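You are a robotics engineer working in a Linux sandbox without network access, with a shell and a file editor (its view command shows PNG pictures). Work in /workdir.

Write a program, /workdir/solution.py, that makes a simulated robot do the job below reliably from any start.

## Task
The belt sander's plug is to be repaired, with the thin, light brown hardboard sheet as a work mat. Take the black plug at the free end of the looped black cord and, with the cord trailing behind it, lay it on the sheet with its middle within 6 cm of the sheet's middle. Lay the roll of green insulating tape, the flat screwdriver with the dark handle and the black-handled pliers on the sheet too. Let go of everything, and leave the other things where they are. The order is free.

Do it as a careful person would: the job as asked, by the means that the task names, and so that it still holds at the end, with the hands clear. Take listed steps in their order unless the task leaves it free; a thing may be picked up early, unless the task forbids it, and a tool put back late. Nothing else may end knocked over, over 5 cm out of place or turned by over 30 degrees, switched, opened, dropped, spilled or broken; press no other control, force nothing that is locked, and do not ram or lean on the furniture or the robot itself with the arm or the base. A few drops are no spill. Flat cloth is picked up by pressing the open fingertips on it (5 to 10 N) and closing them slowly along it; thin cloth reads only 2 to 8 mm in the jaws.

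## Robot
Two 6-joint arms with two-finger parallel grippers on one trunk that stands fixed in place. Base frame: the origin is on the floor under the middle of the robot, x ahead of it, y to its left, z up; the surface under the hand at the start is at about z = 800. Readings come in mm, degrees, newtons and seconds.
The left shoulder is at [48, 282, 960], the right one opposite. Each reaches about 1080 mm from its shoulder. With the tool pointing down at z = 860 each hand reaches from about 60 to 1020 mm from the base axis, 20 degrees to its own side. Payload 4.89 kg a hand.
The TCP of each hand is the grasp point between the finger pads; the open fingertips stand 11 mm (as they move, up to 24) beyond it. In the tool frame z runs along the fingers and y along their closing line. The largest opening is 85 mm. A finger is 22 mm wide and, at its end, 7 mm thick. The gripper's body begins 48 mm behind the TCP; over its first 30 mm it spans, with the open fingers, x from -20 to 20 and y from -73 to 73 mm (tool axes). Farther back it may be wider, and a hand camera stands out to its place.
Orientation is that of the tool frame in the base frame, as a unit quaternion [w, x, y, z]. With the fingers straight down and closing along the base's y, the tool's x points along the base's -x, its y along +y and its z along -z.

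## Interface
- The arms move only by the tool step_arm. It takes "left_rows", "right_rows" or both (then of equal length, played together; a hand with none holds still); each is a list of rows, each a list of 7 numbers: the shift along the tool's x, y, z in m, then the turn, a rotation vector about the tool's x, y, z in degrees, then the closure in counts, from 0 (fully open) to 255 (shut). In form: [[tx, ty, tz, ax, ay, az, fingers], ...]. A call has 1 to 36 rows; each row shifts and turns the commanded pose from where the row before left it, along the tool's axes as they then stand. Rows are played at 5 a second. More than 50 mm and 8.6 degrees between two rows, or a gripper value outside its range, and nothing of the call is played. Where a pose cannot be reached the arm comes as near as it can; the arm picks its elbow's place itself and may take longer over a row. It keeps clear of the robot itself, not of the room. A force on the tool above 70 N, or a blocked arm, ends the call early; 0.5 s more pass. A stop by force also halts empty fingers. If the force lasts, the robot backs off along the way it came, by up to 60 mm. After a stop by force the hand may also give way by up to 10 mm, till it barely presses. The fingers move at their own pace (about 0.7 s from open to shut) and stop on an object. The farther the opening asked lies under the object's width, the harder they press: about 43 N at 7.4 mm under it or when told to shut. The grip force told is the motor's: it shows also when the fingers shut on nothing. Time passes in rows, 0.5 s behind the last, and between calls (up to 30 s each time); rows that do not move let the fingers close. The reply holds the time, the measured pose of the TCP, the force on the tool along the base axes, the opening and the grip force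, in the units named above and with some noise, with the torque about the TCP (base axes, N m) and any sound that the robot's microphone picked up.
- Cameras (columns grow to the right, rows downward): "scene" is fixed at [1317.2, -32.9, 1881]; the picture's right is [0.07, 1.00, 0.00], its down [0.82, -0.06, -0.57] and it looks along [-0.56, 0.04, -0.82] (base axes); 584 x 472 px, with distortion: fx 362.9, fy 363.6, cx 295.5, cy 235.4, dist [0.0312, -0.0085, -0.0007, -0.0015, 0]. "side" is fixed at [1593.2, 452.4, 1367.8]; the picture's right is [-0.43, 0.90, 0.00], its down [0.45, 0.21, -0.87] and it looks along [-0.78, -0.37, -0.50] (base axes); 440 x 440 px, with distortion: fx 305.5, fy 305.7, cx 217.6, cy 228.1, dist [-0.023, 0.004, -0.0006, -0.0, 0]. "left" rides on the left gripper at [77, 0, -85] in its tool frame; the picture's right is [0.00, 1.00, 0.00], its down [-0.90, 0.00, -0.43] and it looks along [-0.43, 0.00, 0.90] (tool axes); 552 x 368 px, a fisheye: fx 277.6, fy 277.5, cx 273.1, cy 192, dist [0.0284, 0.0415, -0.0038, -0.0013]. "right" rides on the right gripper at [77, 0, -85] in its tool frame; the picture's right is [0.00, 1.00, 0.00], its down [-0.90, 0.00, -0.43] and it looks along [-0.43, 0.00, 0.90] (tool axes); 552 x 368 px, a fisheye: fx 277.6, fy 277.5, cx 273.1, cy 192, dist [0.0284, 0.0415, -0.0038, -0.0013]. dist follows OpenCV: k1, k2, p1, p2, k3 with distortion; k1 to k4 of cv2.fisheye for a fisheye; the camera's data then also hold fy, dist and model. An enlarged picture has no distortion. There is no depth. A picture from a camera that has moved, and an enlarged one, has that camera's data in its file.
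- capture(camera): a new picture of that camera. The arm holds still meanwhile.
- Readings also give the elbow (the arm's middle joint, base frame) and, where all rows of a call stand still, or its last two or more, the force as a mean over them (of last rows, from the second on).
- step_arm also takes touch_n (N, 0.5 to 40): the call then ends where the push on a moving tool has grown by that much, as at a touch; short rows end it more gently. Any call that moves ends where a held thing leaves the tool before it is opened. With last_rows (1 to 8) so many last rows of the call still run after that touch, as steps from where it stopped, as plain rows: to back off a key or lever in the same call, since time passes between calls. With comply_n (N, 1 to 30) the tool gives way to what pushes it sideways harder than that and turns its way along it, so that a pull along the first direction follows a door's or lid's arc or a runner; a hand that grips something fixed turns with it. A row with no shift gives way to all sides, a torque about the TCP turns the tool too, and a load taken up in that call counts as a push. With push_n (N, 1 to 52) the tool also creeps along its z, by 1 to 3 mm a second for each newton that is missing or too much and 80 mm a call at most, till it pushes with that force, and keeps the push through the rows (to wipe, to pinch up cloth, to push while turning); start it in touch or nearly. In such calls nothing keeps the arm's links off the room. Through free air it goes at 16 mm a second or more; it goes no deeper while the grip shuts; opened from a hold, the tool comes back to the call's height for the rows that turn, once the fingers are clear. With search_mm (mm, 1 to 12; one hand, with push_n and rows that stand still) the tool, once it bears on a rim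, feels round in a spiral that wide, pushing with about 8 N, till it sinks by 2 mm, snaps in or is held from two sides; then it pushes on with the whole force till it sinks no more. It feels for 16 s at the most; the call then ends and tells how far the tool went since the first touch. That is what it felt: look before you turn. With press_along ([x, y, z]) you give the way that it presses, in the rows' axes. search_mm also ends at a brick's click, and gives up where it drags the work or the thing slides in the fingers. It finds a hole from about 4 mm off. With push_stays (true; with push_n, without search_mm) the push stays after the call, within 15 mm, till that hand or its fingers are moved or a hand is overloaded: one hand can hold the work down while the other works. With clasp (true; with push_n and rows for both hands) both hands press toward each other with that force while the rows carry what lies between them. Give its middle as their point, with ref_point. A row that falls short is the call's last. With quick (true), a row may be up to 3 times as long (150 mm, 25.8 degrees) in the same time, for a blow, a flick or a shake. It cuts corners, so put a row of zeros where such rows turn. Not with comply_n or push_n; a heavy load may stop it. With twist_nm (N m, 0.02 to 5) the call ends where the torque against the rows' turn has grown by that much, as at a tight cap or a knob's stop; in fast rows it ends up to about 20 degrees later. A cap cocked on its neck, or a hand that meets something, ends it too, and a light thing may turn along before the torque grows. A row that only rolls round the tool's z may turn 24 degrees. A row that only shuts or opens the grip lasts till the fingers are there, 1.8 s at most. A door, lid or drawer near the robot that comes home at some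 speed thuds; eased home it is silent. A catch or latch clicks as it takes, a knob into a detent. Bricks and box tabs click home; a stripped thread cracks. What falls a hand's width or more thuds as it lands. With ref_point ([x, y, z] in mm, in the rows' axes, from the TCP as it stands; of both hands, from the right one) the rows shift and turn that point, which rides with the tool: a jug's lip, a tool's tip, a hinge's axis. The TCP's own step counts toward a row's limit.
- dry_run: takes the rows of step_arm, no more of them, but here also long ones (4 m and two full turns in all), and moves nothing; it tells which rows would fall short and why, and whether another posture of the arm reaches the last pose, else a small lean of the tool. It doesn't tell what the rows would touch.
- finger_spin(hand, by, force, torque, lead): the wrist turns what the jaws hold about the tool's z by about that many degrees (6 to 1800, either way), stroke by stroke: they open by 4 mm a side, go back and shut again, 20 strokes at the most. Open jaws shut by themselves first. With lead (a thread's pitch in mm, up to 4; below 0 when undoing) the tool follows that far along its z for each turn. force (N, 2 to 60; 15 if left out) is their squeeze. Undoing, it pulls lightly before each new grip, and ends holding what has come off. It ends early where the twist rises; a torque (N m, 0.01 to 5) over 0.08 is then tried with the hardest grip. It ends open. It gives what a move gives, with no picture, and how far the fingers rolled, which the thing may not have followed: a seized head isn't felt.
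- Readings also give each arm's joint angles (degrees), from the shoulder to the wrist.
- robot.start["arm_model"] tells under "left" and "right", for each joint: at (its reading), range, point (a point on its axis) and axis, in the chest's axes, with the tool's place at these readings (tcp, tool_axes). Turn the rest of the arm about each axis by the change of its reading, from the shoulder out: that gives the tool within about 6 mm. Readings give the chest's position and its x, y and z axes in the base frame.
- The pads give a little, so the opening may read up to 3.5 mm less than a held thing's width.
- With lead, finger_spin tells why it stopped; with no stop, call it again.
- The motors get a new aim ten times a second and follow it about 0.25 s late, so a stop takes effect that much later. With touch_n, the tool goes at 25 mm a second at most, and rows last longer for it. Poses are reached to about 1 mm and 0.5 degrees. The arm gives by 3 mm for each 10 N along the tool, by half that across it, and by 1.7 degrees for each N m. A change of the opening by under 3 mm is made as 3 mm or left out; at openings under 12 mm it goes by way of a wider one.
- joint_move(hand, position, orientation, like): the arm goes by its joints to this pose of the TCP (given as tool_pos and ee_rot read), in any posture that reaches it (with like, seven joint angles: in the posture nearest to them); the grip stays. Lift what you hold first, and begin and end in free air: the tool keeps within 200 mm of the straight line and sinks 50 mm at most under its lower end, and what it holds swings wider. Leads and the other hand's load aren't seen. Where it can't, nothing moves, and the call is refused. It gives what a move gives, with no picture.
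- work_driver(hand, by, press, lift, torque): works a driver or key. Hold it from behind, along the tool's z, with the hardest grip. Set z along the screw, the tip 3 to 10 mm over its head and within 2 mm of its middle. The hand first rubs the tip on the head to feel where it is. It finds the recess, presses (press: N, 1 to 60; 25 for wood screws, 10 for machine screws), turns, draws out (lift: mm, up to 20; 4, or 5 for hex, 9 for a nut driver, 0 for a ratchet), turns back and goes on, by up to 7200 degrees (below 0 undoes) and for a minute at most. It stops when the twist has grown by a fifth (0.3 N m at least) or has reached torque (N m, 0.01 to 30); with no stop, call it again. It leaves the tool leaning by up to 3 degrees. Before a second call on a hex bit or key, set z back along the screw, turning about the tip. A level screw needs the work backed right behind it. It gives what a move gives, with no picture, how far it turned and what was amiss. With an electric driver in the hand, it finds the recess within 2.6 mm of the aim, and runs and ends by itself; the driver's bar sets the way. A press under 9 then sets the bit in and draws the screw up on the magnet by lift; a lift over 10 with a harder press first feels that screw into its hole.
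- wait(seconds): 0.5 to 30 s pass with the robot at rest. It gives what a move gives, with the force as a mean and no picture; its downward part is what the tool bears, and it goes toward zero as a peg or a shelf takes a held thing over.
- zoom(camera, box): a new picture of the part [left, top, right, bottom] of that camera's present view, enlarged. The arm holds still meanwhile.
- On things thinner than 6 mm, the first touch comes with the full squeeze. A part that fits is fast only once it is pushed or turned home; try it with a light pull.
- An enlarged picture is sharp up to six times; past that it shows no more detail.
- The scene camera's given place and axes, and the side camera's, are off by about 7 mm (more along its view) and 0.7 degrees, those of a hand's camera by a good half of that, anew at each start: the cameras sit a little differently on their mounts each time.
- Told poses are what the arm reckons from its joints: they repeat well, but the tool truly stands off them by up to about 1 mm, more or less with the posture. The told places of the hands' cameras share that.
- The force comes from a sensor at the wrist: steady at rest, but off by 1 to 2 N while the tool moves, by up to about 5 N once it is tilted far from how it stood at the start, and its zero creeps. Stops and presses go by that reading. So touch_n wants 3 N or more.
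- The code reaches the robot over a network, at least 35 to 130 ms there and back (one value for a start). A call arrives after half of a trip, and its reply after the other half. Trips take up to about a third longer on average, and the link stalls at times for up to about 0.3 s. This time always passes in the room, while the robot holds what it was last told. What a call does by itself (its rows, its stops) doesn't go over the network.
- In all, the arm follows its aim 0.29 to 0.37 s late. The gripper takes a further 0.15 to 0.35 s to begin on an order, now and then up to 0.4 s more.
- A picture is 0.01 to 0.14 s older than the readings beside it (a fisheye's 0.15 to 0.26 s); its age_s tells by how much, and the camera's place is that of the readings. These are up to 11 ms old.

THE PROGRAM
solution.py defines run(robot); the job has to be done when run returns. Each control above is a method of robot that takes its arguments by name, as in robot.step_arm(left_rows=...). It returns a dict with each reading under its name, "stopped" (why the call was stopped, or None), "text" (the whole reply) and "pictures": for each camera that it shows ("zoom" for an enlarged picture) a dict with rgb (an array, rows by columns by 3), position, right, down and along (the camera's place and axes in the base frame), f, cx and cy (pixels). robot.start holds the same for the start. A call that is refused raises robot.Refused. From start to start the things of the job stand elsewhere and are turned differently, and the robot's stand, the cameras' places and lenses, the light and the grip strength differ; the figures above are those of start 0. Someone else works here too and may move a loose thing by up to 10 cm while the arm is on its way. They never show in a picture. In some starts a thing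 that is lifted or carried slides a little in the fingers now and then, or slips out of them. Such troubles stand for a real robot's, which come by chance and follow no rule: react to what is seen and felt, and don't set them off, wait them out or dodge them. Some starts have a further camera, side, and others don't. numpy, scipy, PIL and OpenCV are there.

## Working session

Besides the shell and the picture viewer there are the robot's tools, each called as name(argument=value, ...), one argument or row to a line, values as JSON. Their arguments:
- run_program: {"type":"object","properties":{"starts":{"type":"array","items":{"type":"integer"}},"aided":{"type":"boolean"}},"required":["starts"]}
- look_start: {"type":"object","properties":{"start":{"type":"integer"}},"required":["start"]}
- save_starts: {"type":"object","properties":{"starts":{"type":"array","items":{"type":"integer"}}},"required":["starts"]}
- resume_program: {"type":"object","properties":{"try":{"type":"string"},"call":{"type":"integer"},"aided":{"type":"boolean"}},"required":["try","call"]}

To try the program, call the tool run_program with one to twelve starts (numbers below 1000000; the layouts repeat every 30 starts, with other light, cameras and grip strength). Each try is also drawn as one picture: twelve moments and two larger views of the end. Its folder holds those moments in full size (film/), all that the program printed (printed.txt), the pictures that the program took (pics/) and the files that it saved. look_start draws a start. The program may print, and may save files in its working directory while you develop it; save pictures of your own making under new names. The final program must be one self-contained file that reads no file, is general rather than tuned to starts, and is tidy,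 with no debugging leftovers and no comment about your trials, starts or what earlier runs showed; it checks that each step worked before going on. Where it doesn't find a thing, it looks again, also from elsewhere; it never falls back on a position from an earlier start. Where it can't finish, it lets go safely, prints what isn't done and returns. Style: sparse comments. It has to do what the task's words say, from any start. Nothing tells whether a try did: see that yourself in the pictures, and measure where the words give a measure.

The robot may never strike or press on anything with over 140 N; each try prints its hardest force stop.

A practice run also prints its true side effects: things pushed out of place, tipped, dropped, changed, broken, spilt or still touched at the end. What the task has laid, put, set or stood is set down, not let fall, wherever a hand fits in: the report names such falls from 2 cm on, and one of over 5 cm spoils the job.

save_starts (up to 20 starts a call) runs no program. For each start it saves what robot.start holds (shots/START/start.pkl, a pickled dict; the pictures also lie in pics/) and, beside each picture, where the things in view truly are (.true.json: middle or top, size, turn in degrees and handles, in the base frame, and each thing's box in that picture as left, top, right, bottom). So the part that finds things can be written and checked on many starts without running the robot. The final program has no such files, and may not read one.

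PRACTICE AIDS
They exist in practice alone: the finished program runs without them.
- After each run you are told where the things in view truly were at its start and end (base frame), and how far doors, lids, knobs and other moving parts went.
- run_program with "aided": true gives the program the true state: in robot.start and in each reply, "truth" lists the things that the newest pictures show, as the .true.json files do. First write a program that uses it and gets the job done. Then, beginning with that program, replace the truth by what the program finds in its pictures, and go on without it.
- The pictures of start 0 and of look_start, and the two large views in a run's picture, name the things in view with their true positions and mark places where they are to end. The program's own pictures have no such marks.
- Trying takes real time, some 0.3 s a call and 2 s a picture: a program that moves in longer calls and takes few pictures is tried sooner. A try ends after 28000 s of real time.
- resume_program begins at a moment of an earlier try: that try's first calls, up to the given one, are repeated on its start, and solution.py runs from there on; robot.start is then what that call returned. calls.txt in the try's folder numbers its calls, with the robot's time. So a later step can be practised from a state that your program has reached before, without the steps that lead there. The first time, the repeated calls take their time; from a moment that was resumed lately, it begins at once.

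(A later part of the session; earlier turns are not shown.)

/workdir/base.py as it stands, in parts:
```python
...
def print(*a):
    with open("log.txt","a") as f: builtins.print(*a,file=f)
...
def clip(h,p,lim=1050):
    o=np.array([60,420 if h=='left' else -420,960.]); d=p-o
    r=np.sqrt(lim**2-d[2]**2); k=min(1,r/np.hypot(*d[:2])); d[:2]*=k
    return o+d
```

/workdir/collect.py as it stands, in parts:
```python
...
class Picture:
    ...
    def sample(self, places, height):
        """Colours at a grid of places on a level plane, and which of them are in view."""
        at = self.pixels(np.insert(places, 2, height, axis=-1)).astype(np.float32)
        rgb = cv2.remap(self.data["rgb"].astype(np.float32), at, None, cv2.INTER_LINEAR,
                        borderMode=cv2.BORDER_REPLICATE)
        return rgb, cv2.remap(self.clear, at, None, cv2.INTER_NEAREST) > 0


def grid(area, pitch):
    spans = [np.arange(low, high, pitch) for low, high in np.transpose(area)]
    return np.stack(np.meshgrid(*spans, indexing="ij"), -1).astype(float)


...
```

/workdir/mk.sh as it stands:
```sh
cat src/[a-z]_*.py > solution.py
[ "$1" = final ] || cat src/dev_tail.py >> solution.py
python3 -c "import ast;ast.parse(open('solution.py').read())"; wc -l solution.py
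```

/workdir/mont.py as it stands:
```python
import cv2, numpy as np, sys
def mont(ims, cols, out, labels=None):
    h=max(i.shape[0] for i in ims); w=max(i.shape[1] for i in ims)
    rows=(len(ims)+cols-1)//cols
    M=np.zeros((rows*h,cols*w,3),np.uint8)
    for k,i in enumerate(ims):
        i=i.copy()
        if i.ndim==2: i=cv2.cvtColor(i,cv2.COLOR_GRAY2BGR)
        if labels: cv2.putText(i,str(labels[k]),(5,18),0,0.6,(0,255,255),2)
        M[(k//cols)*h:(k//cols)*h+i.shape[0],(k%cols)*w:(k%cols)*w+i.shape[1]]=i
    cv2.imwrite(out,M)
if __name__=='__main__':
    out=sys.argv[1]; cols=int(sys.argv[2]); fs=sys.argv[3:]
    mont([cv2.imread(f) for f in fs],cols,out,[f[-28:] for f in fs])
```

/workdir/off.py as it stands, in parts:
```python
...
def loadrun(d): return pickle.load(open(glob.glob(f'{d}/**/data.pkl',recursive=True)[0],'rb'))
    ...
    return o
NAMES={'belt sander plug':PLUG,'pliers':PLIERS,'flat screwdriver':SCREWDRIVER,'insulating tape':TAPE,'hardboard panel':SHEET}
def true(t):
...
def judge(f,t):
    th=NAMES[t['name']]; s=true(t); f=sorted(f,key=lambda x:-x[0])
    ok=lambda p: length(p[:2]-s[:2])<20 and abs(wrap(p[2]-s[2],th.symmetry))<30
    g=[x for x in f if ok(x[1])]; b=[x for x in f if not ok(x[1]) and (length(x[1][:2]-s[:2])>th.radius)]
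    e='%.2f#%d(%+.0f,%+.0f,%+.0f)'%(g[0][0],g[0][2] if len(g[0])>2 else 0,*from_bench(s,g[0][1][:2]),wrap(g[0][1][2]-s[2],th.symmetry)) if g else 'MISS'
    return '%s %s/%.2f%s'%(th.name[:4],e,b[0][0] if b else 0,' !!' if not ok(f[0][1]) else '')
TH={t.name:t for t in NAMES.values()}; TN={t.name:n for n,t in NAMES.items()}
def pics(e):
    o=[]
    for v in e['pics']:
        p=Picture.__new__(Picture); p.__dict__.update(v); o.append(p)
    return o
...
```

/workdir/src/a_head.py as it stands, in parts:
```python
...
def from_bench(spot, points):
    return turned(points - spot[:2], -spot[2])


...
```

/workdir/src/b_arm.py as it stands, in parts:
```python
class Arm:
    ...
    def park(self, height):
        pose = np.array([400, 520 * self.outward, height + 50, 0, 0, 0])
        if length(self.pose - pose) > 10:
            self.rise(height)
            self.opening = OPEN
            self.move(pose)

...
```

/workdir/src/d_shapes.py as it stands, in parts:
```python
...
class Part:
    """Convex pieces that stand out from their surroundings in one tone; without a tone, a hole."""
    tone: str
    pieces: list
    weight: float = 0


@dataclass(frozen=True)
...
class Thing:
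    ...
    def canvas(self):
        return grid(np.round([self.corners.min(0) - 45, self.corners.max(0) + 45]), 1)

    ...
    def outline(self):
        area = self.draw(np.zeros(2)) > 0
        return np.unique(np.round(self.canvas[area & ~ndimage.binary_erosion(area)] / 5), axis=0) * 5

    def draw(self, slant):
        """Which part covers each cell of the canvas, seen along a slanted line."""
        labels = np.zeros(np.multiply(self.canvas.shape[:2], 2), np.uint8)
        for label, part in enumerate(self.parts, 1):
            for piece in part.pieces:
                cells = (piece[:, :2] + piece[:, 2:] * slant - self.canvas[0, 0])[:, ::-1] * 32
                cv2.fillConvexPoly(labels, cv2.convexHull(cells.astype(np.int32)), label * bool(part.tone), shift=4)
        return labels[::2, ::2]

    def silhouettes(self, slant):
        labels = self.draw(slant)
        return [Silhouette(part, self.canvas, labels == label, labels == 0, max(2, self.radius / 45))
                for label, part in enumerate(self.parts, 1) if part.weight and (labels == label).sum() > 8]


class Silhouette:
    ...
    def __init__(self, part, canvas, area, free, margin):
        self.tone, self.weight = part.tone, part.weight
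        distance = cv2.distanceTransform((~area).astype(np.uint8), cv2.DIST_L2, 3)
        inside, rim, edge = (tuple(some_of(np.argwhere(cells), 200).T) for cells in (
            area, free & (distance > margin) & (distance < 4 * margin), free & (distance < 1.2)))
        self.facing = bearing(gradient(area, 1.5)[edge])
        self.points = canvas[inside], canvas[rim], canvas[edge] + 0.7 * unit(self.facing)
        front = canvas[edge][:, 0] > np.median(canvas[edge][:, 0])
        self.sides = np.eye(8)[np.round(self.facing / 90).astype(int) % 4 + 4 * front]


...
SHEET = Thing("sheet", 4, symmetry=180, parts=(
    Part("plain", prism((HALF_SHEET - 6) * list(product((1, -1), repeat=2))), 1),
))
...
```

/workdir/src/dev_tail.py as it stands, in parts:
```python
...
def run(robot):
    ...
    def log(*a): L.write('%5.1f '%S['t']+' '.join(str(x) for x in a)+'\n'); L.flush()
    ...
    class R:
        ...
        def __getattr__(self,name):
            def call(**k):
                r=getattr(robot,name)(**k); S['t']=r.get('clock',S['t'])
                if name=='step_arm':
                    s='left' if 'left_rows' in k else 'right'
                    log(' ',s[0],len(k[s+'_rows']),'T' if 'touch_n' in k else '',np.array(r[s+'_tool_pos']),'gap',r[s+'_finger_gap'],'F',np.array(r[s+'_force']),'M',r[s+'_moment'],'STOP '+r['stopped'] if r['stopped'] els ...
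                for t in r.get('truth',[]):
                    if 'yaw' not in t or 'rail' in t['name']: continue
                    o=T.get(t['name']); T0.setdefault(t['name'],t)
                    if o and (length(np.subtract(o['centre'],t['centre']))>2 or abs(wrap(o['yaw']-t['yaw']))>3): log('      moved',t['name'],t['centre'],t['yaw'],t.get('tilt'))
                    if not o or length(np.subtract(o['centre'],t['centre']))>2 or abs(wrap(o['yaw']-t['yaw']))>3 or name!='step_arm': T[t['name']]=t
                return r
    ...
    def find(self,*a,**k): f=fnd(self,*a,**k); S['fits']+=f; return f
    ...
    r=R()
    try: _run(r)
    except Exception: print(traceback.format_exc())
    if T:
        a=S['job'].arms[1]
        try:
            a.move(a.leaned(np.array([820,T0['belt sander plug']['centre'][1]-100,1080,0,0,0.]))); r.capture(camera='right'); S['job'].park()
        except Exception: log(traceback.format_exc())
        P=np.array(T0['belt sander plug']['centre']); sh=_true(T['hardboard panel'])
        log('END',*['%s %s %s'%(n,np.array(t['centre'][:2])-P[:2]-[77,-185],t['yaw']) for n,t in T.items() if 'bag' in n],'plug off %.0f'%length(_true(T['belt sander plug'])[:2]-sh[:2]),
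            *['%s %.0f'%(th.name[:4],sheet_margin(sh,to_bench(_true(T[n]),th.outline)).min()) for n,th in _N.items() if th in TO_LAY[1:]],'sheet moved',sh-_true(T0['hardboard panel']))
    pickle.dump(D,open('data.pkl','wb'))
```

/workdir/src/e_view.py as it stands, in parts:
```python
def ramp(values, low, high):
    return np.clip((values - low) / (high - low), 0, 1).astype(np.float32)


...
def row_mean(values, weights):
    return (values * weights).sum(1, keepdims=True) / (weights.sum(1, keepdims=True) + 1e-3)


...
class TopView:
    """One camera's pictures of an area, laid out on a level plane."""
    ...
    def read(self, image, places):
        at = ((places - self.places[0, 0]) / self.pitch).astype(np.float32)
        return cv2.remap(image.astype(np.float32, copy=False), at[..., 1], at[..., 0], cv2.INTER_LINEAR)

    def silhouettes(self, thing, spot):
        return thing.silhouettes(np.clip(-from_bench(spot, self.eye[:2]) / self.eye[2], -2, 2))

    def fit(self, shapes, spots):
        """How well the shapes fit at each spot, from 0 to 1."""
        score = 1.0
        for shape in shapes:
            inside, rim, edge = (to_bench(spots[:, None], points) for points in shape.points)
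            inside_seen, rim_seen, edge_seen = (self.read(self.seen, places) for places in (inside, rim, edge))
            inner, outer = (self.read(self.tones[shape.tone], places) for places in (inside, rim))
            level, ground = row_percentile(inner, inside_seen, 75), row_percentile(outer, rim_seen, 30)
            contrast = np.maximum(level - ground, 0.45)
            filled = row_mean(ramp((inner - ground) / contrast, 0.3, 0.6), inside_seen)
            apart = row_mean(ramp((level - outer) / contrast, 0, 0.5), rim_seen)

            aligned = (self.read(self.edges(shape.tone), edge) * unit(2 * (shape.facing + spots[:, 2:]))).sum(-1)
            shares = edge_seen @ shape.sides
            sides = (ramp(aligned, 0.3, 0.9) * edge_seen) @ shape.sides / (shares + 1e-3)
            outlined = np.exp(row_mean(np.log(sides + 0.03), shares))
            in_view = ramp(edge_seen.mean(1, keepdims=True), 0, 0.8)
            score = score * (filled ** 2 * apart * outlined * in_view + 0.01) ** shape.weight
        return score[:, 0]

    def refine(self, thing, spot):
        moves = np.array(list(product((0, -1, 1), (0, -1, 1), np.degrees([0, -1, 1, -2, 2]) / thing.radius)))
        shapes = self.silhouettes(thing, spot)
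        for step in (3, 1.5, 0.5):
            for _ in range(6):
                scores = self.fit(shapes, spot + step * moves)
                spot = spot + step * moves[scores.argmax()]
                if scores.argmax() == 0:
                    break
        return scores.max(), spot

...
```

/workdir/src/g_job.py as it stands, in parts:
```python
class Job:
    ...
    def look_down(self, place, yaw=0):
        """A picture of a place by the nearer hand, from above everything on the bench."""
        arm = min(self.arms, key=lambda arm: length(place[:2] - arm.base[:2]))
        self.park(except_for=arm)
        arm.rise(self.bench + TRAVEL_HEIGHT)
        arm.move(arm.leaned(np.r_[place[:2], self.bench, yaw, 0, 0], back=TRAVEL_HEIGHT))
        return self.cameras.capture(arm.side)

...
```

View /workdir/my/a.png

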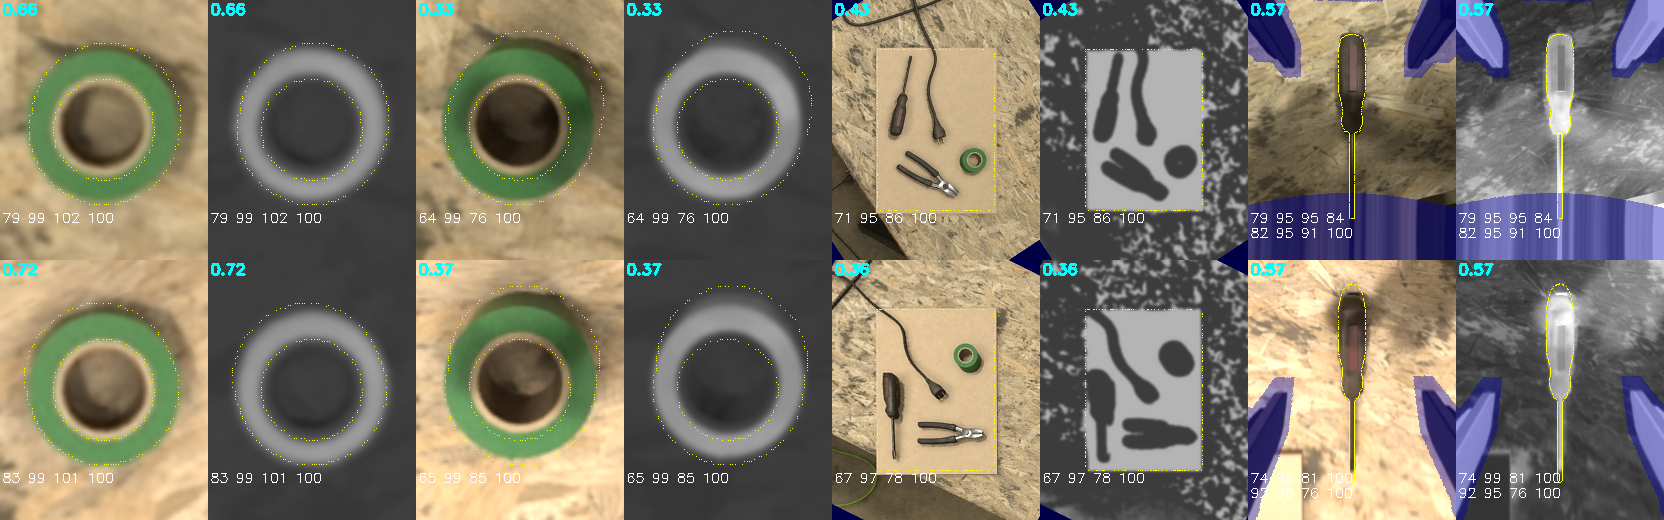

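```bash
cd /workdir && python3 - <<'E'
s=open('src/d_shapes.py').read()
s=s.replace('''    def draw(self, slant):
        """Which part covers each cell of the canvas, seen along a slanted line."""''','''    def draw(self, eye):
        """Which part covers each cell of the canvas, as seen from a point."""''')
s=s.replace('''                cells = (piece[:, :2] + piece[:, 2:] * slant - self.canvas[0, 0])[:, ::-1] * 32
''','''                slant = np.clip((piece[:, :2] - eye[:2]) / (eye[2] - piece[:, 2:]), -2, 2)
                cells = (piece[:, :2] + piece[:, 2:] * slant - self.canvas[0, 0])[:, ::-1] * 32
''')
s=s.replace("self.draw(np.zeros(2))","self.draw(np.array([0, 0, 1e5]))").replace("def silhouettes(self, slant):\n        labels = self.draw(slant)","def silhouettes(self, eye):\n        labels = self.draw(eye)")
s=s.replace("    weight: float = 0\n","    weight: float = 0\n    uncovered: float = 1\n")
s=s.replace("self.tone, self.weight = part.tone, part.weight","self.tone, self.weight, self.uncovered = part.tone, part.weight, part.uncovered")
s=s.replace("repeat=2))), 1),","repeat=2))), 1, uncovered=0.75),")
open('src/d_shapes.py','w').write(s)
s=open('src/e_view.py').read()
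s=s.replace("thing.silhouettes(np.clip(-from_bench(spot, self.eye[:2]) / self.eye[2], -2, 2))","thing.silhouettes(np.r_[from_bench(spot, self.eye[:2]), self.eye[2]])")
s=s.replace("filled = row_mean(ramp((inner - ground) / contrast, 0.3, 0.6), inside_seen)","filled = ramp(row_mean(ramp((inner - ground) / contrast, 0.3, 0.6), inside_seen), 0, shape.uncovered)")
s=s.replace("        moves = np.array(list(product((0, -1, 1), (0, -1, 1), np.degrees([0, -1, 1, -2, 2]) / thing.radius)))\n","        turns = np.degrees([0, -1, 1, -2, 2]) / thing.radius if thing.symmetry > 1 else [0]\n        moves = np.array(list(product((0, -1, 1), (0, -1, 1), turns)))\n")
open('src/e_view.py','w').write(s)
s=open('src/dev_tail.py').read()
a=s.index("    if T:\n        a=S"); b=s.index("        P=np.array(T0")
s=s[:a]+'''    try:
        J=S['job']; p0=[e['spots']['plug'] for e in D if e['thing']=='plug' and e['ok']][1]
        pc=J.look_down(p0[:2]+[-20,-150]); rgb,seen=pc.sample(p0[:2]+grid([[-260,-420],[220,200]],1.6),815); cv2.imwrite('bag.png',np.clip(rgb[...,::-1]*1.4,0,255).astype(np.uint8)); J.park()
    except Exception: log(traceback.format_exc())
    if T:
'''+s[b:]
s=s.replace("*['%s %s %s'%(n,np.array(t['centre'][:2])-P[:2]-[77,-185],t['yaw']) for n,t in T.items() if 'bag' in n],","").replace("'rail' in t['name']","'rail' in t['name'] or 'marker' in t['name']").replace("'STOP '+r['stopped']","'STOP '+r['stopped'].split(';')[0].replace('the force on the tool changed by as much as was asked','touch').replace('stopped in ','')")
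open('src/dev_tail.py','w').write(s)
E
sh mk.sh; cat > re.py.txt <<'E'
E
rm re.py.txt; cat > reeval.py <<'E'
exec(open('off.py').read())
things=sys.argv[1].split(',')
for d in sys.argv[2:]:
    out=[]
    for e in loadrun(d):
        if e['thing'] not in things and things!=['all']: continue
        th=TH[e['thing']]; t=e['T'].get(TN[th.name]); z=e['bench']+th.level+(4 if t and th is not SHEET and t['centre'][2]-{'plug':812,'pliers':808,'tape':809,'screwdriver':813}[th.name]>2 else 0)
        f=[x for a in e['areas'] for x in TopView(pics(e),a,z).find(th)]
        out.append(e['pics'][0]['camera'][0]+':'+judge(f,t).replace('#0',''))
    print(d,' | '.join(out))
E
python3 reeval.py tape,sheet,screwdriver runs/012_start0 & python3 reeval.py tape,sheet,screwdriver runs/012_start17; wait
```

```text
932 solution.py
runs/012_start17 s:shee 0.94(+1,-1,-0)/0.14 | s:scre 0.65(-0,+1,+1)/0.33 | s:tape 0.96(+1,+2,+0)/0.02 | s:shee 0.88(+1,-0,+1)/0.00 | s:shee 0.86(+0,-0,+1)/0.00 | l:tape 0.91(+0,+2,+0)/0.00 | l:tape 0.85(+0,+1,+0)/0.00 | s:shee 0.84(+3,-1,+0)/0.00 | s:tape 0.95(+1,+1,+0)/0.00 | l:scre 0.72(-1,+2,+1)/0.13 | r:scre 0.71(-2,+1,-0)/0.13 | s:shee 0.63(+2,-1,+0)/0.00 | s:scre 0.61(+2,+3,+2)/0.26 | s:tape 0.94(+2,+1,+0)/0.00
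runs/012_start0 s:shee 0.92(+0,-0,-0)/0.12 | s:scre 0.66(-1,-2,-1)/0.38 | s:tape 0.92(+0,+2,+0)/0.03 | s:shee 0.86(-1,+1,+0)/0.00 | s:shee 0.86(-1,+1,-0)/0.00 | l:tape 0.91(+2,+1,+0)/0.00 | l:tape 0.84(+1,+0,+0)/0.00 | s:shee 0.86(-1,-0,-0)/0.00 | s:tape 0.82(+1,+0,+0)/0.00 | l:scre 0.74(+1,-1,-1)/0.20 | r:scre 0.61(-0,-1,-1)/0.00 | r:scre 0.58(+1,-0,-0)/0.00 | r:scre 0.56(+0,-0,-0)/0.11 | s:shee 0.76(-0,+0,-0)/0.00 | s:scre 0.86(+2,+0,+0)/0.19 | s:tape 0.82(+1,+0,+0)/0.00
```

run_program(
  starts=[1,2,3,4,5,6,8,9,11,12],
  aided=true,
)

```text
start 1: the program ran to its end; ended at 215 s after 99 calls; force stops 0; side effects: none; picture: runs/013_start1/film.png
truly, at the start (base frame, mm): belt sander plug middle [957.0, -457.0, 812.0], turned -18.0 degrees; hardboard panel middle [943.0, 25.0, 802.0], turned 99.0 degrees; insulating tape middle [688.0, 198.0, 809.0], turned -82.0 degrees; flat screwdriver middle [453.0, -31.0, 813.0], turned 50.0 degrees; pliers middle [994.0, 459.0, 808.0], turned 7.0 degrees; knotty offcut middle [360.0, -500.0, 806.0], turned 90.0 degrees; short mitred rail middle [634.0, 519.0, 819.0], turned -172.0 degrees; short mitred rail middle [630.0, 523.0, 806.0], turned -172.0 degrees; plain offcut middle [360.0, -850.0, 807.0], turned 90.0 degrees; brad nailer middle [636.0, -821.0, 826.0], turned 0.0 degrees; pencil middle [811.0, 491.0, 804.0], turned 103.0 degrees
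truly, at the end (base frame, mm): belt sander plug middle [934.0, 15.0, 816.0], turned -28.0 degrees; hardboard panel middle [943.0, 25.0, 802.0], turned 99.0 degrees; insulating tape middle [839.0, 71.0, 813.0], turned -82.0 degrees; flat screwdriver middle [974.0, -93.0, 817.0], turned 35.0 degrees; pliers middle [959.0, 168.0, 812.0], turned 7.0 degrees; knotty offcut middle [360.0, -500.0, 806.0], turned 90.0 degrees; claw hammer middle [326.0, 613.0, 813.0], turned 90.0 degrees; short mitred rail middle [634.0, 519.0, 819.0], turned -172.0 degrees; short mitred rail middle [630.0, 523.0, 806.0], turned -172.0 degrees; plain offcut middle [360.0, -850.0, 807.0], turned 90.0 degrees; brad nailer middle [636.0, -821.0, 826.0], turned 0.0 degrees; nailer trigger middle [623.0, -787.0, 829.0], slid to -0.0 (shut 0.0, open 7.0); front paper clamp middle [719.0, 660.0, 819.0], turned to -0.0 degrees (shut 0.0, open 70.0)
truly, parts that move: front paper clamp turns from 0 (shut) to 70 (open) degrees: -0 at the start, -0 to -0 on the way, -0 at the end; safety tip slides from 0 (shut) to 5 (open) mm: -0 at the start, -0 to -0 on the way, -0 at the end; nailer magazine slides from 0 (shut) to 140 (open) mm: 0 at the start, 0 to 0 on the way, 0 at the end; sheet sander switch slides from 0 (shut) to 10 (open) mm: 0 at the start, 0 to 0 on the way, 0 at the end; rear paper clamp turns from 0 (shut) to 70 (open) degrees: -0 at the start, -0 to -0 on the way, -0 at the end; nailer trigger slides from 0 (shut) to 7 (open) mm: -0 at the start, -0 to -0 on the way, -0 at the end
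Everything lies on the sheet.

start 2: the program ran to its end; ended at 241 s after 107 calls; force stops 0; side effects: none; picture: runs/013_start2/film.png
truly, at the start (base frame, mm): belt sander plug middle [957.0, -357.0, 812.0], turned -18.0 degrees; hardboard panel middle [841.0, 61.0, 802.0], turned -168.0 degrees; insulating tape middle [640.0, 443.0, 809.0], turned -2.0 degrees; flat screwdriver middle [492.0, 214.0, 813.0], turned 134.0 degrees; pliers middle [996.0, 595.0, 808.0], turned 66.0 degrees; knotty offcut middle [360.0, -400.0, 806.0], turned 90.0 degrees; brad nailer middle [637.0, -721.0, 826.0], turned 0.0 degrees; plain offcut middle [360.0, -750.0, 807.0], turned 90.0 degrees; short mitred rail middle [634.0, 620.0, 819.0], turned -172.0 degrees; short mitred rail middle [629.0, 624.0, 806.0], turned -172.0 degrees; marker cap middle [741.0, -508.0, 809.0], turned -103.0 degrees; marker pen middle [749.0, -575.0, 808.0], turned -102.0 degrees; safety tip middle [760.0, -632.0, 823.0], slid to -0.0 (shut 0.0, open 5.0); nailer magazine middle [713.0, -734.0, 827.0], slid to 0.0 (shut 0.0, open 140.0); pencil middle [811.0, 591.0, 804.0], turned 103.0 degrees; coupler sleeve middle [591.0, -848.0, 821.0], slid to -0.0 (shut 0.0, open 5.0)
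truly, at the end (base frame, mm): belt sander plug middle [842.0, 66.0, 816.0], turned -20.0 degrees; hardboard panel middle [841.0, 61.0, 802.0], turned -168.0 degrees; insulating tape middle [915.0, 168.0, 813.0], turned -14.0 degrees; flat screwdriver middle [945.0, 48.0, 817.0], turned 59.0 degrees; pliers middle [757.0, 90.0, 812.0], turned 66.0 degrees; knotty offcut middle [360.0, -400.0, 806.0], turned 90.0 degrees; plain offcut middle [360.0, -750.0, 807.0], turned 90.0 degrees; short mitred rail middle [634.0, 620.0, 819.0], turned -172.0 degrees; brad nailer middle [637.0, -721.0, 826.0], turned 0.0 degrees; short mitred rail middle [629.0, 624.0, 806.0], turned -172.0 degrees; claw hammer middle [326.0, 713.0, 813.0], turned 90.0 degrees; marker cap middle [742.0, -508.0, 809.0], turned -5.0 degrees
truly, parts that move: safety tip slides from 0 (shut) to 5 (open) mm: -0 at the start, -0 to -0 on the way, -0 at the end; nailer magazine slides from 0 (shut) to 140 (open) mm: 0 at the start, 0 to 0 on the way, 0 at the end; coupler sleeve slides from 0 (shut) to 5 (open) mm: -0 at the start, -0 to -0 on the way, -0 at the end; nailer trigger slides from 0 (shut) to 7 (open) mm: -0 at the start, -0 to -0 on the way, -0 at the end; sheet sander switch slides from 0 (shut) to 10 (open) mm: 0 at the start, 0 to 0 on the way, 0 at the end; front paper clamp turns from 0 (shut) to 70 (open) degrees: -0 at the start, -0 to -0 on the way, -0 at the end; rear paper clamp turns from 0 (shut) to 70 (open) degrees: -0 at the start, -0 to -0 on the way, -0 at the end
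Setback with the tape: the left hand did not arrive: stopped in row 12 (left hand): the held thing left the tool; the commanded pose is now the measured one.
Everything lies on the sheet.

start 3: the simulator could not run this start; take another

start 4: the program ran to its end; ended at 301 s after 108 calls; force stops 0; side effects: none; picture: runs/013_start4/film.png
truly, at the start (base frame, mm): belt sander plug middle [957.0, -457.0, 812.0], turned -18.0 degrees; hardboard panel middle [722.0, -26.0, 802.0], turned -19.0 degrees; insulating tape middle [721.0, 363.0, 809.0], turned -89.0 degrees; flat screwdriver middle [339.0, 77.0, 813.0], turned 162.0 degrees; pliers middle [993.0, 301.0, 808.0], turned 83.0 degrees; short mitred rail middle [634.0, 519.0, 819.0], turned -172.0 degrees; short mitred rail middle [630.0, 523.0, 806.0], turned -172.0 degrees
truly, at the end (base frame, mm): belt sander plug middle [723.0, -26.0, 816.0], turned -15.0 degrees; hardboard panel middle [722.0, -26.0, 802.0], turned -19.0 degrees; insulating tape middle [617.0, 108.0, 813.0], turned -89.0 degrees; flat screwdriver middle [616.0, -11.0, 817.0], turned 44.0 degrees; pliers middle [849.0, -28.0, 812.0], turned 82.0 degrees; knotty offcut middle [360.0, -500.0, 806.0], turned 90.0 degrees; claw hammer middle [326.0, 613.0, 813.0], turned 90.0 degrees; short mitred rail middle [634.0, 519.0, 819.0], turned -172.0 degrees; short mitred rail middle [630.0, 523.0, 806.0], turned -172.0 degrees; plain offcut middle [360.0, -850.0, 807.0], turned 90.0 degrees; brad nailer middle [636.0, -821.0, 826.0], turned 0.0 degrees; nailer trigger middle [623.0, -787.0, 829.0], slid to -0.0 (shut 0.0, open 7.0)
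truly, parts that move: nailer trigger slides from 0 (shut) to 7 (open) mm: -0 at the start, -0 to -0 on the way, -0 at the end; front paper clamp turns from 0 (shut) to 70 (open) degrees: -0 at the start, -0 to -0 on the way, -0 at the end; safety tip slides from 0 (shut) to 5 (open) mm: -0 at the start, -0 to -0 on the way, -0 at the end; sheet sander switch slides from 0 (shut) to 10 (open) mm: 0 at the start, 0 to 0 on the way, 0 at the end; nailer magazine slides from 0 (shut) to 140 (open) mm: 0 at the start, 0 to 0 on the way, 0 at the end
Setback with the screwdriver: the left hand did not arrive: stopped in row 12 (left hand): the held thing left the tool; the commanded pose is now the measured one.
Everything lies on the sheet.

start 5: the program ran to its end; ended at 215 s after 98 calls; force stops 0; side effects: none; picture: runs/013_start5/film.png
truly, at the start (base frame, mm): belt sander plug middle [957.0, -407.0, 812.0], turned -18.0 degrees; hardboard panel middle [861.0, 48.0, 802.0], turned 96.0 degrees; insulating tape middle [618.0, 323.0, 809.0], turned 114.0 degrees; flat screwdriver middle [317.0, 110.0, 813.0], turned -114.0 degrees; pliers middle [822.0, 404.0, 808.0], turned 167.0 degrees
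truly, at the end (base frame, mm): belt sander plug middle [860.0, 51.0, 816.0], turned -20.0 degrees; hardboard panel middle [861.0, 48.0, 802.0], turned 96.0 degrees; insulating tape middle [768.0, 142.0, 813.0], turned 114.0 degrees; flat screwdriver middle [890.0, -55.0, 817.0], turned -129.0 degrees; pliers middle [875.0, 211.0, 812.0], turned 166.0 degrees; knotty offcut middle [360.0, -450.0, 806.0], turned 90.0 degrees; short mitred rail middle [634.0, 570.0, 819.0], turned -172.0 degrees; claw hammer middle [326.0, 663.0, 813.0], turned 90.0 degrees; short mitred rail middle [630.0, 574.0, 806.0], turned -172.0 degrees; plain offcut middle [360.0, -800.0, 807.0], turned 90.0 degrees; brad nailer middle [637.0, -771.0, 826.0], turned 0.0 degrees
truly, parts that move: safety tip slides from 0 (shut) to 5 (open) mm: -0 at the start, -0 to -0 on the way, -0 at the end; front paper clamp turns from 0 (shut) to 70 (open) degrees: -0 at the start, -0 to -0 on the way, -0 at the end; sheet sander switch slides from 0 (shut) to 10 (open) mm: 0 at the start, 0 to 0 on the way, 0 at the end; nailer magazine slides from 0 (shut) to 140 (open) mm: 0 at the start, 0 to 0 on the way, 0 at the end; nailer trigger slides from 0 (shut) to 7 (open) mm: -0 at the start, -0 to -0 on the way, -0 at the end
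Everything lies on the sheet.

start 6: the program ran to its end; ended at 319 s after 122 calls; force stops 0; side effects: none; picture: runs/013_start6/film.png
truly, at the start (base frame, mm): belt sander plug middle [907.0, -357.0, 812.0], turned -18.0 degrees; hardboard panel middle [859.0, 104.0, 802.0], turned -83.0 degrees; insulating tape middle [656.0, 453.0, 809.0], turned 151.0 degrees; flat screwdriver middle [352.0, 174.0, 813.0], turned 49.0 degrees; pliers middle [947.0, 650.0, 808.0], turned 141.0 degrees; short mitred rail middle [584.0, 619.0, 819.0], turned -172.0 degrees; short mitred rail middle [580.0, 623.0, 806.0], turned -172.0 degrees; pencil middle [761.0, 591.0, 804.0], turned 103.0 degrees
truly, at the end (base frame, mm): belt sander plug middle [860.0, 107.0, 816.0], turned -24.0 degrees; hardboard panel middle [859.0, 104.0, 802.0], turned -83.0 degrees; insulating tape middle [755.0, 198.0, 813.0], turned 151.0 degrees; flat screwdriver middle [903.0, 17.0, 817.0], turned 50.0 degrees; pliers middle [877.0, 266.0, 812.0], turned 166.0 degrees; knotty offcut middle [310.0, -400.0, 806.0], turned 90.0 degrees; short mitred rail middle [584.0, 619.0, 819.0], turned -172.0 degrees; brad nailer middle [586.0, -721.0, 826.0], turned 0.0 degrees; short mitred rail middle [580.0, 623.0, 806.0], turned -172.0 degrees; nailer trigger middle [573.0, -687.0, 829.0], slid to -0.0 (shut 0.0, open 7.0); plain offcut middle [310.0, -750.0, 807.0], turned 90.0 degrees; marker cap middle [692.0, -508.0, 809.0], turned -2.0 degrees; claw hammer middle [276.0, 713.0, 813.0], turned 90.0 degrees; marker pen middle [700.0, -575.0, 808.0], turned -2.0 degrees; safety tip middle [710.0, -632.0, 823.0], slid to -0.0 (shut 0.0, open 5.0); nailer magazine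 middle [663.0, -734.0, 827.0], slid to 0.0 (shut 0.0, open 140.0)
truly, parts that move: nailer trigger slides from 0 (shut) to 7 (open) mm: -0 at the start, -0 to -0 on the way, -0 at the end; safety tip slides from 0 (shut) to 5 (open) mm: -0 at the start, -0 to -0 on the way, -0 at the end; nailer magazine slides from 0 (shut) to 140 (open) mm: 0 at the start, 0 to 0 on the way, 0 at the end; sheet sander switch slides from 0 (shut) to 10 (open) mm: 0 at the start, 0 to 0 on the way, 0 at the end; front paper clamp turns from 0 (shut) to 70 (open) degrees: -0 at the start, -0 to -0 on the way, -0 at the end; rear paper clamp turns from 0 (shut) to 70 (open) degrees: -0 at the start, -0 to -0 on the way, -0 at the end
Setback with the pliers: the left hand did not arrive: stopped in row 11 (left hand): the held thing left the tool; the commanded pose is now the measured one.
Setback with the pliers: the left hand did not arrive: stopped in row 11 (left hand): the held thing left the tool; the commanded pose is now the measured one.
Everything lies on the sheet.

start 8: the program ran to its end; ended at 223 s after 99 calls; force stops 0; side effects: none; picture: runs/013_start8/film.png
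truly, at the start (base frame, mm): belt sander plug middle [957.0, -407.0, 812.0], turned -18.0 degrees; hardboard panel middle [902.0, 94.0, 802.0], turned 157.0 degrees; insulating tape middle [677.0, 442.0, 809.0], turned 30.0 degrees; flat screwdriver middle [505.0, 220.0, 813.0], turned -38.0 degrees; pliers middle [973.0, 575.0, 808.0], turned -131.0 degrees; short mitred rail middle [634.0, 569.0, 819.0], turned -172.0 degrees; short mitred rail middle [630.0, 573.0, 806.0], turned -172.0 degrees; pencil middle [811.0, 541.0, 804.0], turned 103.0 degrees
truly, at the end (base frame, mm): belt sander plug middle [911.0, 59.0, 816.0], turned -35.0 degrees; hardboard panel middle [902.0, 94.0, 802.0], turned 157.0 degrees; insulating tape middle [957.0, 171.0, 813.0], turned 24.0 degrees; flat screwdriver middle [971.0, 53.0, 817.0], turned 51.0 degrees; pliers middle [800.0, 174.0, 812.0], turned -130.0 degrees; knotty offcut middle [360.0, -450.0, 806.0], turned 90.0 degrees; short mitred rail middle [634.0, 569.0, 819.0], turned -172.0 degrees; claw hammer middle [326.0, 663.0, 813.0], turned 90.0 degrees; short mitred rail middle [630.0, 573.0, 806.0], turned -172.0 degrees; plain offcut middle [360.0, -800.0, 807.0], turned 90.0 degrees; brad nailer middle [636.0, -771.0, 826.0], turned 0.0 degrees; nailer trigger middle [623.0, -737.0, 829.0], slid to -0.0 (shut 0.0, open 7.0)
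truly, parts that move: nailer trigger slides from 0 (shut) to 7 (open) mm: -0 at the start, -0 to -0 on the way, -0 at the end; safety tip slides from 0 (shut) to 5 (open) mm: -0 at the start, -0 to -0 on the way, -0 at the end; nailer magazine slides from 0 (shut) to 140 (open) mm: 0 at the start, 0 to 0 on the way, 0 at the end; sheet sander switch slides from 0 (shut) to 10 (open) mm: 0 at the start, 0 to 0 on the way, 0 at the end; front paper clamp turns from 0 (shut) to 70 (open) degrees: -0 at the start, -0 to -0 on the way, -0 at the end; rear paper clamp turns from 0 (shut) to 70 (open) degrees: -0 at the start, -0 to -0 on the way, -0 at the end
Everything lies on the sheet.

start 9: the program ran to its end; ended at 329 s after 124 calls; force stops 0; side effects: none; picture: runs/013_start9/film.png
truly, at the start (base frame, mm): belt sander plug middle [957.0, -407.0, 812.0], turned -18.0 degrees; hardboard panel middle [832.0, 42.0, 802.0], turned -152.0 degrees; insulating tape middle [785.0, 346.0, 809.0], turned -161.0 degrees; flat screwdriver middle [341.0, -203.0, 813.0], turned -99.0 degrees; pliers middle [1031.0, 411.0, 808.0], turned -136.0 degrees
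truly, at the end (base frame, mm): belt sander plug middle [833.0, 46.0, 816.0], turned -38.0 degrees; hardboard panel middle [832.0, 42.0, 802.0], turned -152.0 degrees; insulating tape middle [712.0, 70.0, 813.0], turned -161.0 degrees; flat screwdriver middle [818.0, -79.0, 817.0], turned -144.0 degrees; pliers middle [858.0, 166.0, 812.0], turned -149.0 degrees; knotty offcut middle [360.0, -450.0, 806.0], turned 90.0 degrees; short mitred rail middle [634.0, 569.0, 819.0], turned -172.0 degrees; claw hammer middle [326.0, 663.0, 813.0], turned 90.0 degrees; short mitred rail middle [630.0, 573.0, 806.0], turned -172.0 degrees; plain offcut middle [360.0, -800.0, 807.0], turned 90.0 degrees; brad nailer middle [636.0, -771.0, 826.0], turned 0.0 degrees; marker cap middle [742.0, -558.0, 809.0], turned 2.0 degrees
truly, parts that move: safety tip slides from 0 (shut) to 5 (open) mm: -0 at the start, -0 to -0 on the way, -0 at the end; nailer trigger slides from 0 (shut) to 7 (open) mm: -0 at the start, -0 to -0 on the way, -0 at the end; nailer magazine slides from 0 (shut) to 140 (open) mm: 0 at the start, 0 to 0 on the way, 0 at the end; front paper clamp turns from 0 (shut) to 70 (open) degrees: -0 at the start, -0 to -0 on the way, -0 at the end
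Setback with the plug: the right hand did not arrive: stopped in row 8 (right hand): the held thing left the tool; the commanded pose is now the measured one.
Setback with the plug: the right hand did not arrive: stopped in row 6 (right hand): the held thing left the tool; the commanded pose is now the measured one.
Setback with the screwdriver: the right hand did not arrive: stopped in row 7 (right hand): the held thing left the tool; the commanded pose is now the measured one.
Everything lies on the sheet.

start 11: the program ran to its end; ended at 224 s after 99 calls; force stops 0; side effects: none; picture: runs/013_start11/film.png
truly, at the start (base frame, mm): belt sander plug middle [957.0, -407.0, 812.0], turned -18.0 degrees; hardboard panel middle [762.0, 97.0, 802.0], turned -82.0 degrees; insulating tape middle [723.0, 450.0, 809.0], turned 79.0 degrees; flat screwdriver middle [468.0, -134.0, 813.0], turned -103.0 degrees; pliers middle [1025.0, 618.0, 808.0], turned 179.0 degrees; short mitred rail middle [634.0, 569.0, 819.0], turned -172.0 degrees; short mitred rail middle [630.0, 573.0, 806.0], turned -172.0 degrees; pencil middle [811.0, 541.0, 804.0], turned 103.0 degrees; front paper clamp middle [719.0, 710.0, 819.0], turned to -0.0 degrees (shut 0.0, open 70.0)
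truly, at the end (base frame, mm): belt sander plug middle [764.0, 97.0, 816.0], turned -16.0 degrees; hardboard panel middle [762.0, 97.0, 802.0], turned -82.0 degrees; insulating tape middle [670.0, 140.0, 813.0], turned 79.0 degrees; flat screwdriver middle [837.0, 22.0, 817.0], turned -103.0 degrees; pliers middle [775.0, 254.0, 812.0], turned 179.0 degrees; knotty offcut middle [360.0, -450.0, 806.0], turned 90.0 degrees; short mitred rail middle [634.0, 569.0, 819.0], turned -172.0 degrees; claw hammer middle [326.0, 663.0, 813.0], turned 90.0 degrees; short mitred rail middle [630.0, 573.0, 806.0], turned -172.0 degrees; plain offcut middle [360.0, -800.0, 807.0], turned 90.0 degrees; brad nailer middle [636.0, -771.0, 826.0], turned 0.0 degrees
truly, parts that move: front paper clamp turns from 0 (shut) to 70 (open) degrees: -0 at the start, -0 to -0 on the way, -0 at the end; safety tip slides from 0 (shut) to 5 (open) mm: -0 at the start, -0 to -0 on the way, -0 at the end; nailer trigger slides from 0 (shut) to 7 (open) mm: -0 at the start, -0 to -0 on the way, -0 at the end; sheet sander switch slides from 0 (shut) to 10 (open) mm: 0 at the start, 0 to 0 on the way, 0 at the end; rear paper clamp turns from 0 (shut) to 70 (open) degrees: -0 at the start, -0 to -0 on the way, -0 at the end; nailer magazine slides from 0 (shut) to 140 (open) mm: 0 at the start, 0 to 0 on the way, 0 at the end
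Everything lies on the sheet.

start 12: the program ran to its end; ended at 228 s after 100 calls; force stops 0; side effects: none; picture: runs/013_start12/film.png
truly, at the start (base frame, mm): belt sander plug middle [907.0, -357.0, 812.0], turned -18.0 degrees; hardboard panel middle [910.0, 157.0, 802.0], turned -89.0 degrees; insulating tape middle [693.0, 423.0, 809.0], turned -21.0 degrees; flat screwdriver middle [513.0, 86.0, 813.0], turned -140.0 degrees; pliers middle [946.0, 645.0, 808.0], turned 97.0 degrees; short mitred rail middle [584.0, 619.0, 819.0], turned -172.0 degrees; short mitred rail middle [580.0, 623.0, 806.0], turned -172.0 degrees; pencil middle [761.0, 591.0, 804.0], turned 103.0 degrees; belt sander cord middle [790.0, -431.0, 808.0]; front paper clamp middle [669.0, 760.0, 819.0], turned to -0.0 degrees (shut 0.0, open 70.0); marker cap middle [691.0, -508.0, 809.0], turned -103.0 degrees
truly, at the end (base frame, mm): belt sander plug middle [897.0, 135.0, 816.0], turned -28.0 degrees; hardboard panel middle [910.0, 157.0, 802.0], turned -89.0 degrees; insulating tape middle [815.0, 278.0, 813.0], turned -21.0 degrees; flat screwdriver middle [921.0, 35.0, 817.0], turned -140.0 degrees; pliers middle [957.0, 266.0, 812.0], turned 127.0 degrees; knotty offcut middle [310.0, -400.0, 806.0], turned 90.0 degrees; short mitred rail middle [584.0, 619.0, 819.0], turned -172.0 degrees; brad nailer middle [586.0, -721.0, 826.0], turned 0.0 degrees; short mitred rail middle [580.0, 623.0, 806.0], turned -172.0 degrees; nailer trigger middle [573.0, -687.0, 829.0], slid to -0.0 (shut 0.0, open 7.0); plain offcut middle [310.0, -750.0, 807.0], turned 90.0 degrees; marker cap middle [692.0, -508.0, 809.0], turned -1.0 degrees; claw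 hammer middle [276.0, 713.0, 813.0], turned 90.0 degrees; marker pen middle [700.0, -575.0, 808.0], turned -1.0 degrees; safety tip middle [710.0, -632.0, 823.0], slid to -0.0 (shut 0.0, open 5.0); nailer magazine middle [663.0, -734.0, 827.0], slid to 0.0 (shut 0.0, open 140.0)
truly, parts that move: front paper clamp turns from 0 (shut) to 70 (open) degrees: -0 at the start, -0 to -0 on the way, -0 at the end; nailer trigger slides from 0 (shut) to 7 (open) mm: -0 at the start, -0 to -0 on the way, -0 at the end; safety tip slides from 0 (shut) to 5 (open) mm: -0 at the start, -0 to -0 on the way, -0 at the end; nailer magazine slides from 0 (shut) to 140 (open) mm: 0 at the start, 0 to 0 on the way, 0 at the end; sheet sander switch slides from 0 (shut) to 10 (open) mm: 0 at the start, 0 to 0 on the way, 0 at the end; rear paper clamp turns from 0 (shut) to 70 (open) degrees: -0 at the start, -0 to -0 on the way, -0 at the end
Everything lies on the sheet.
```

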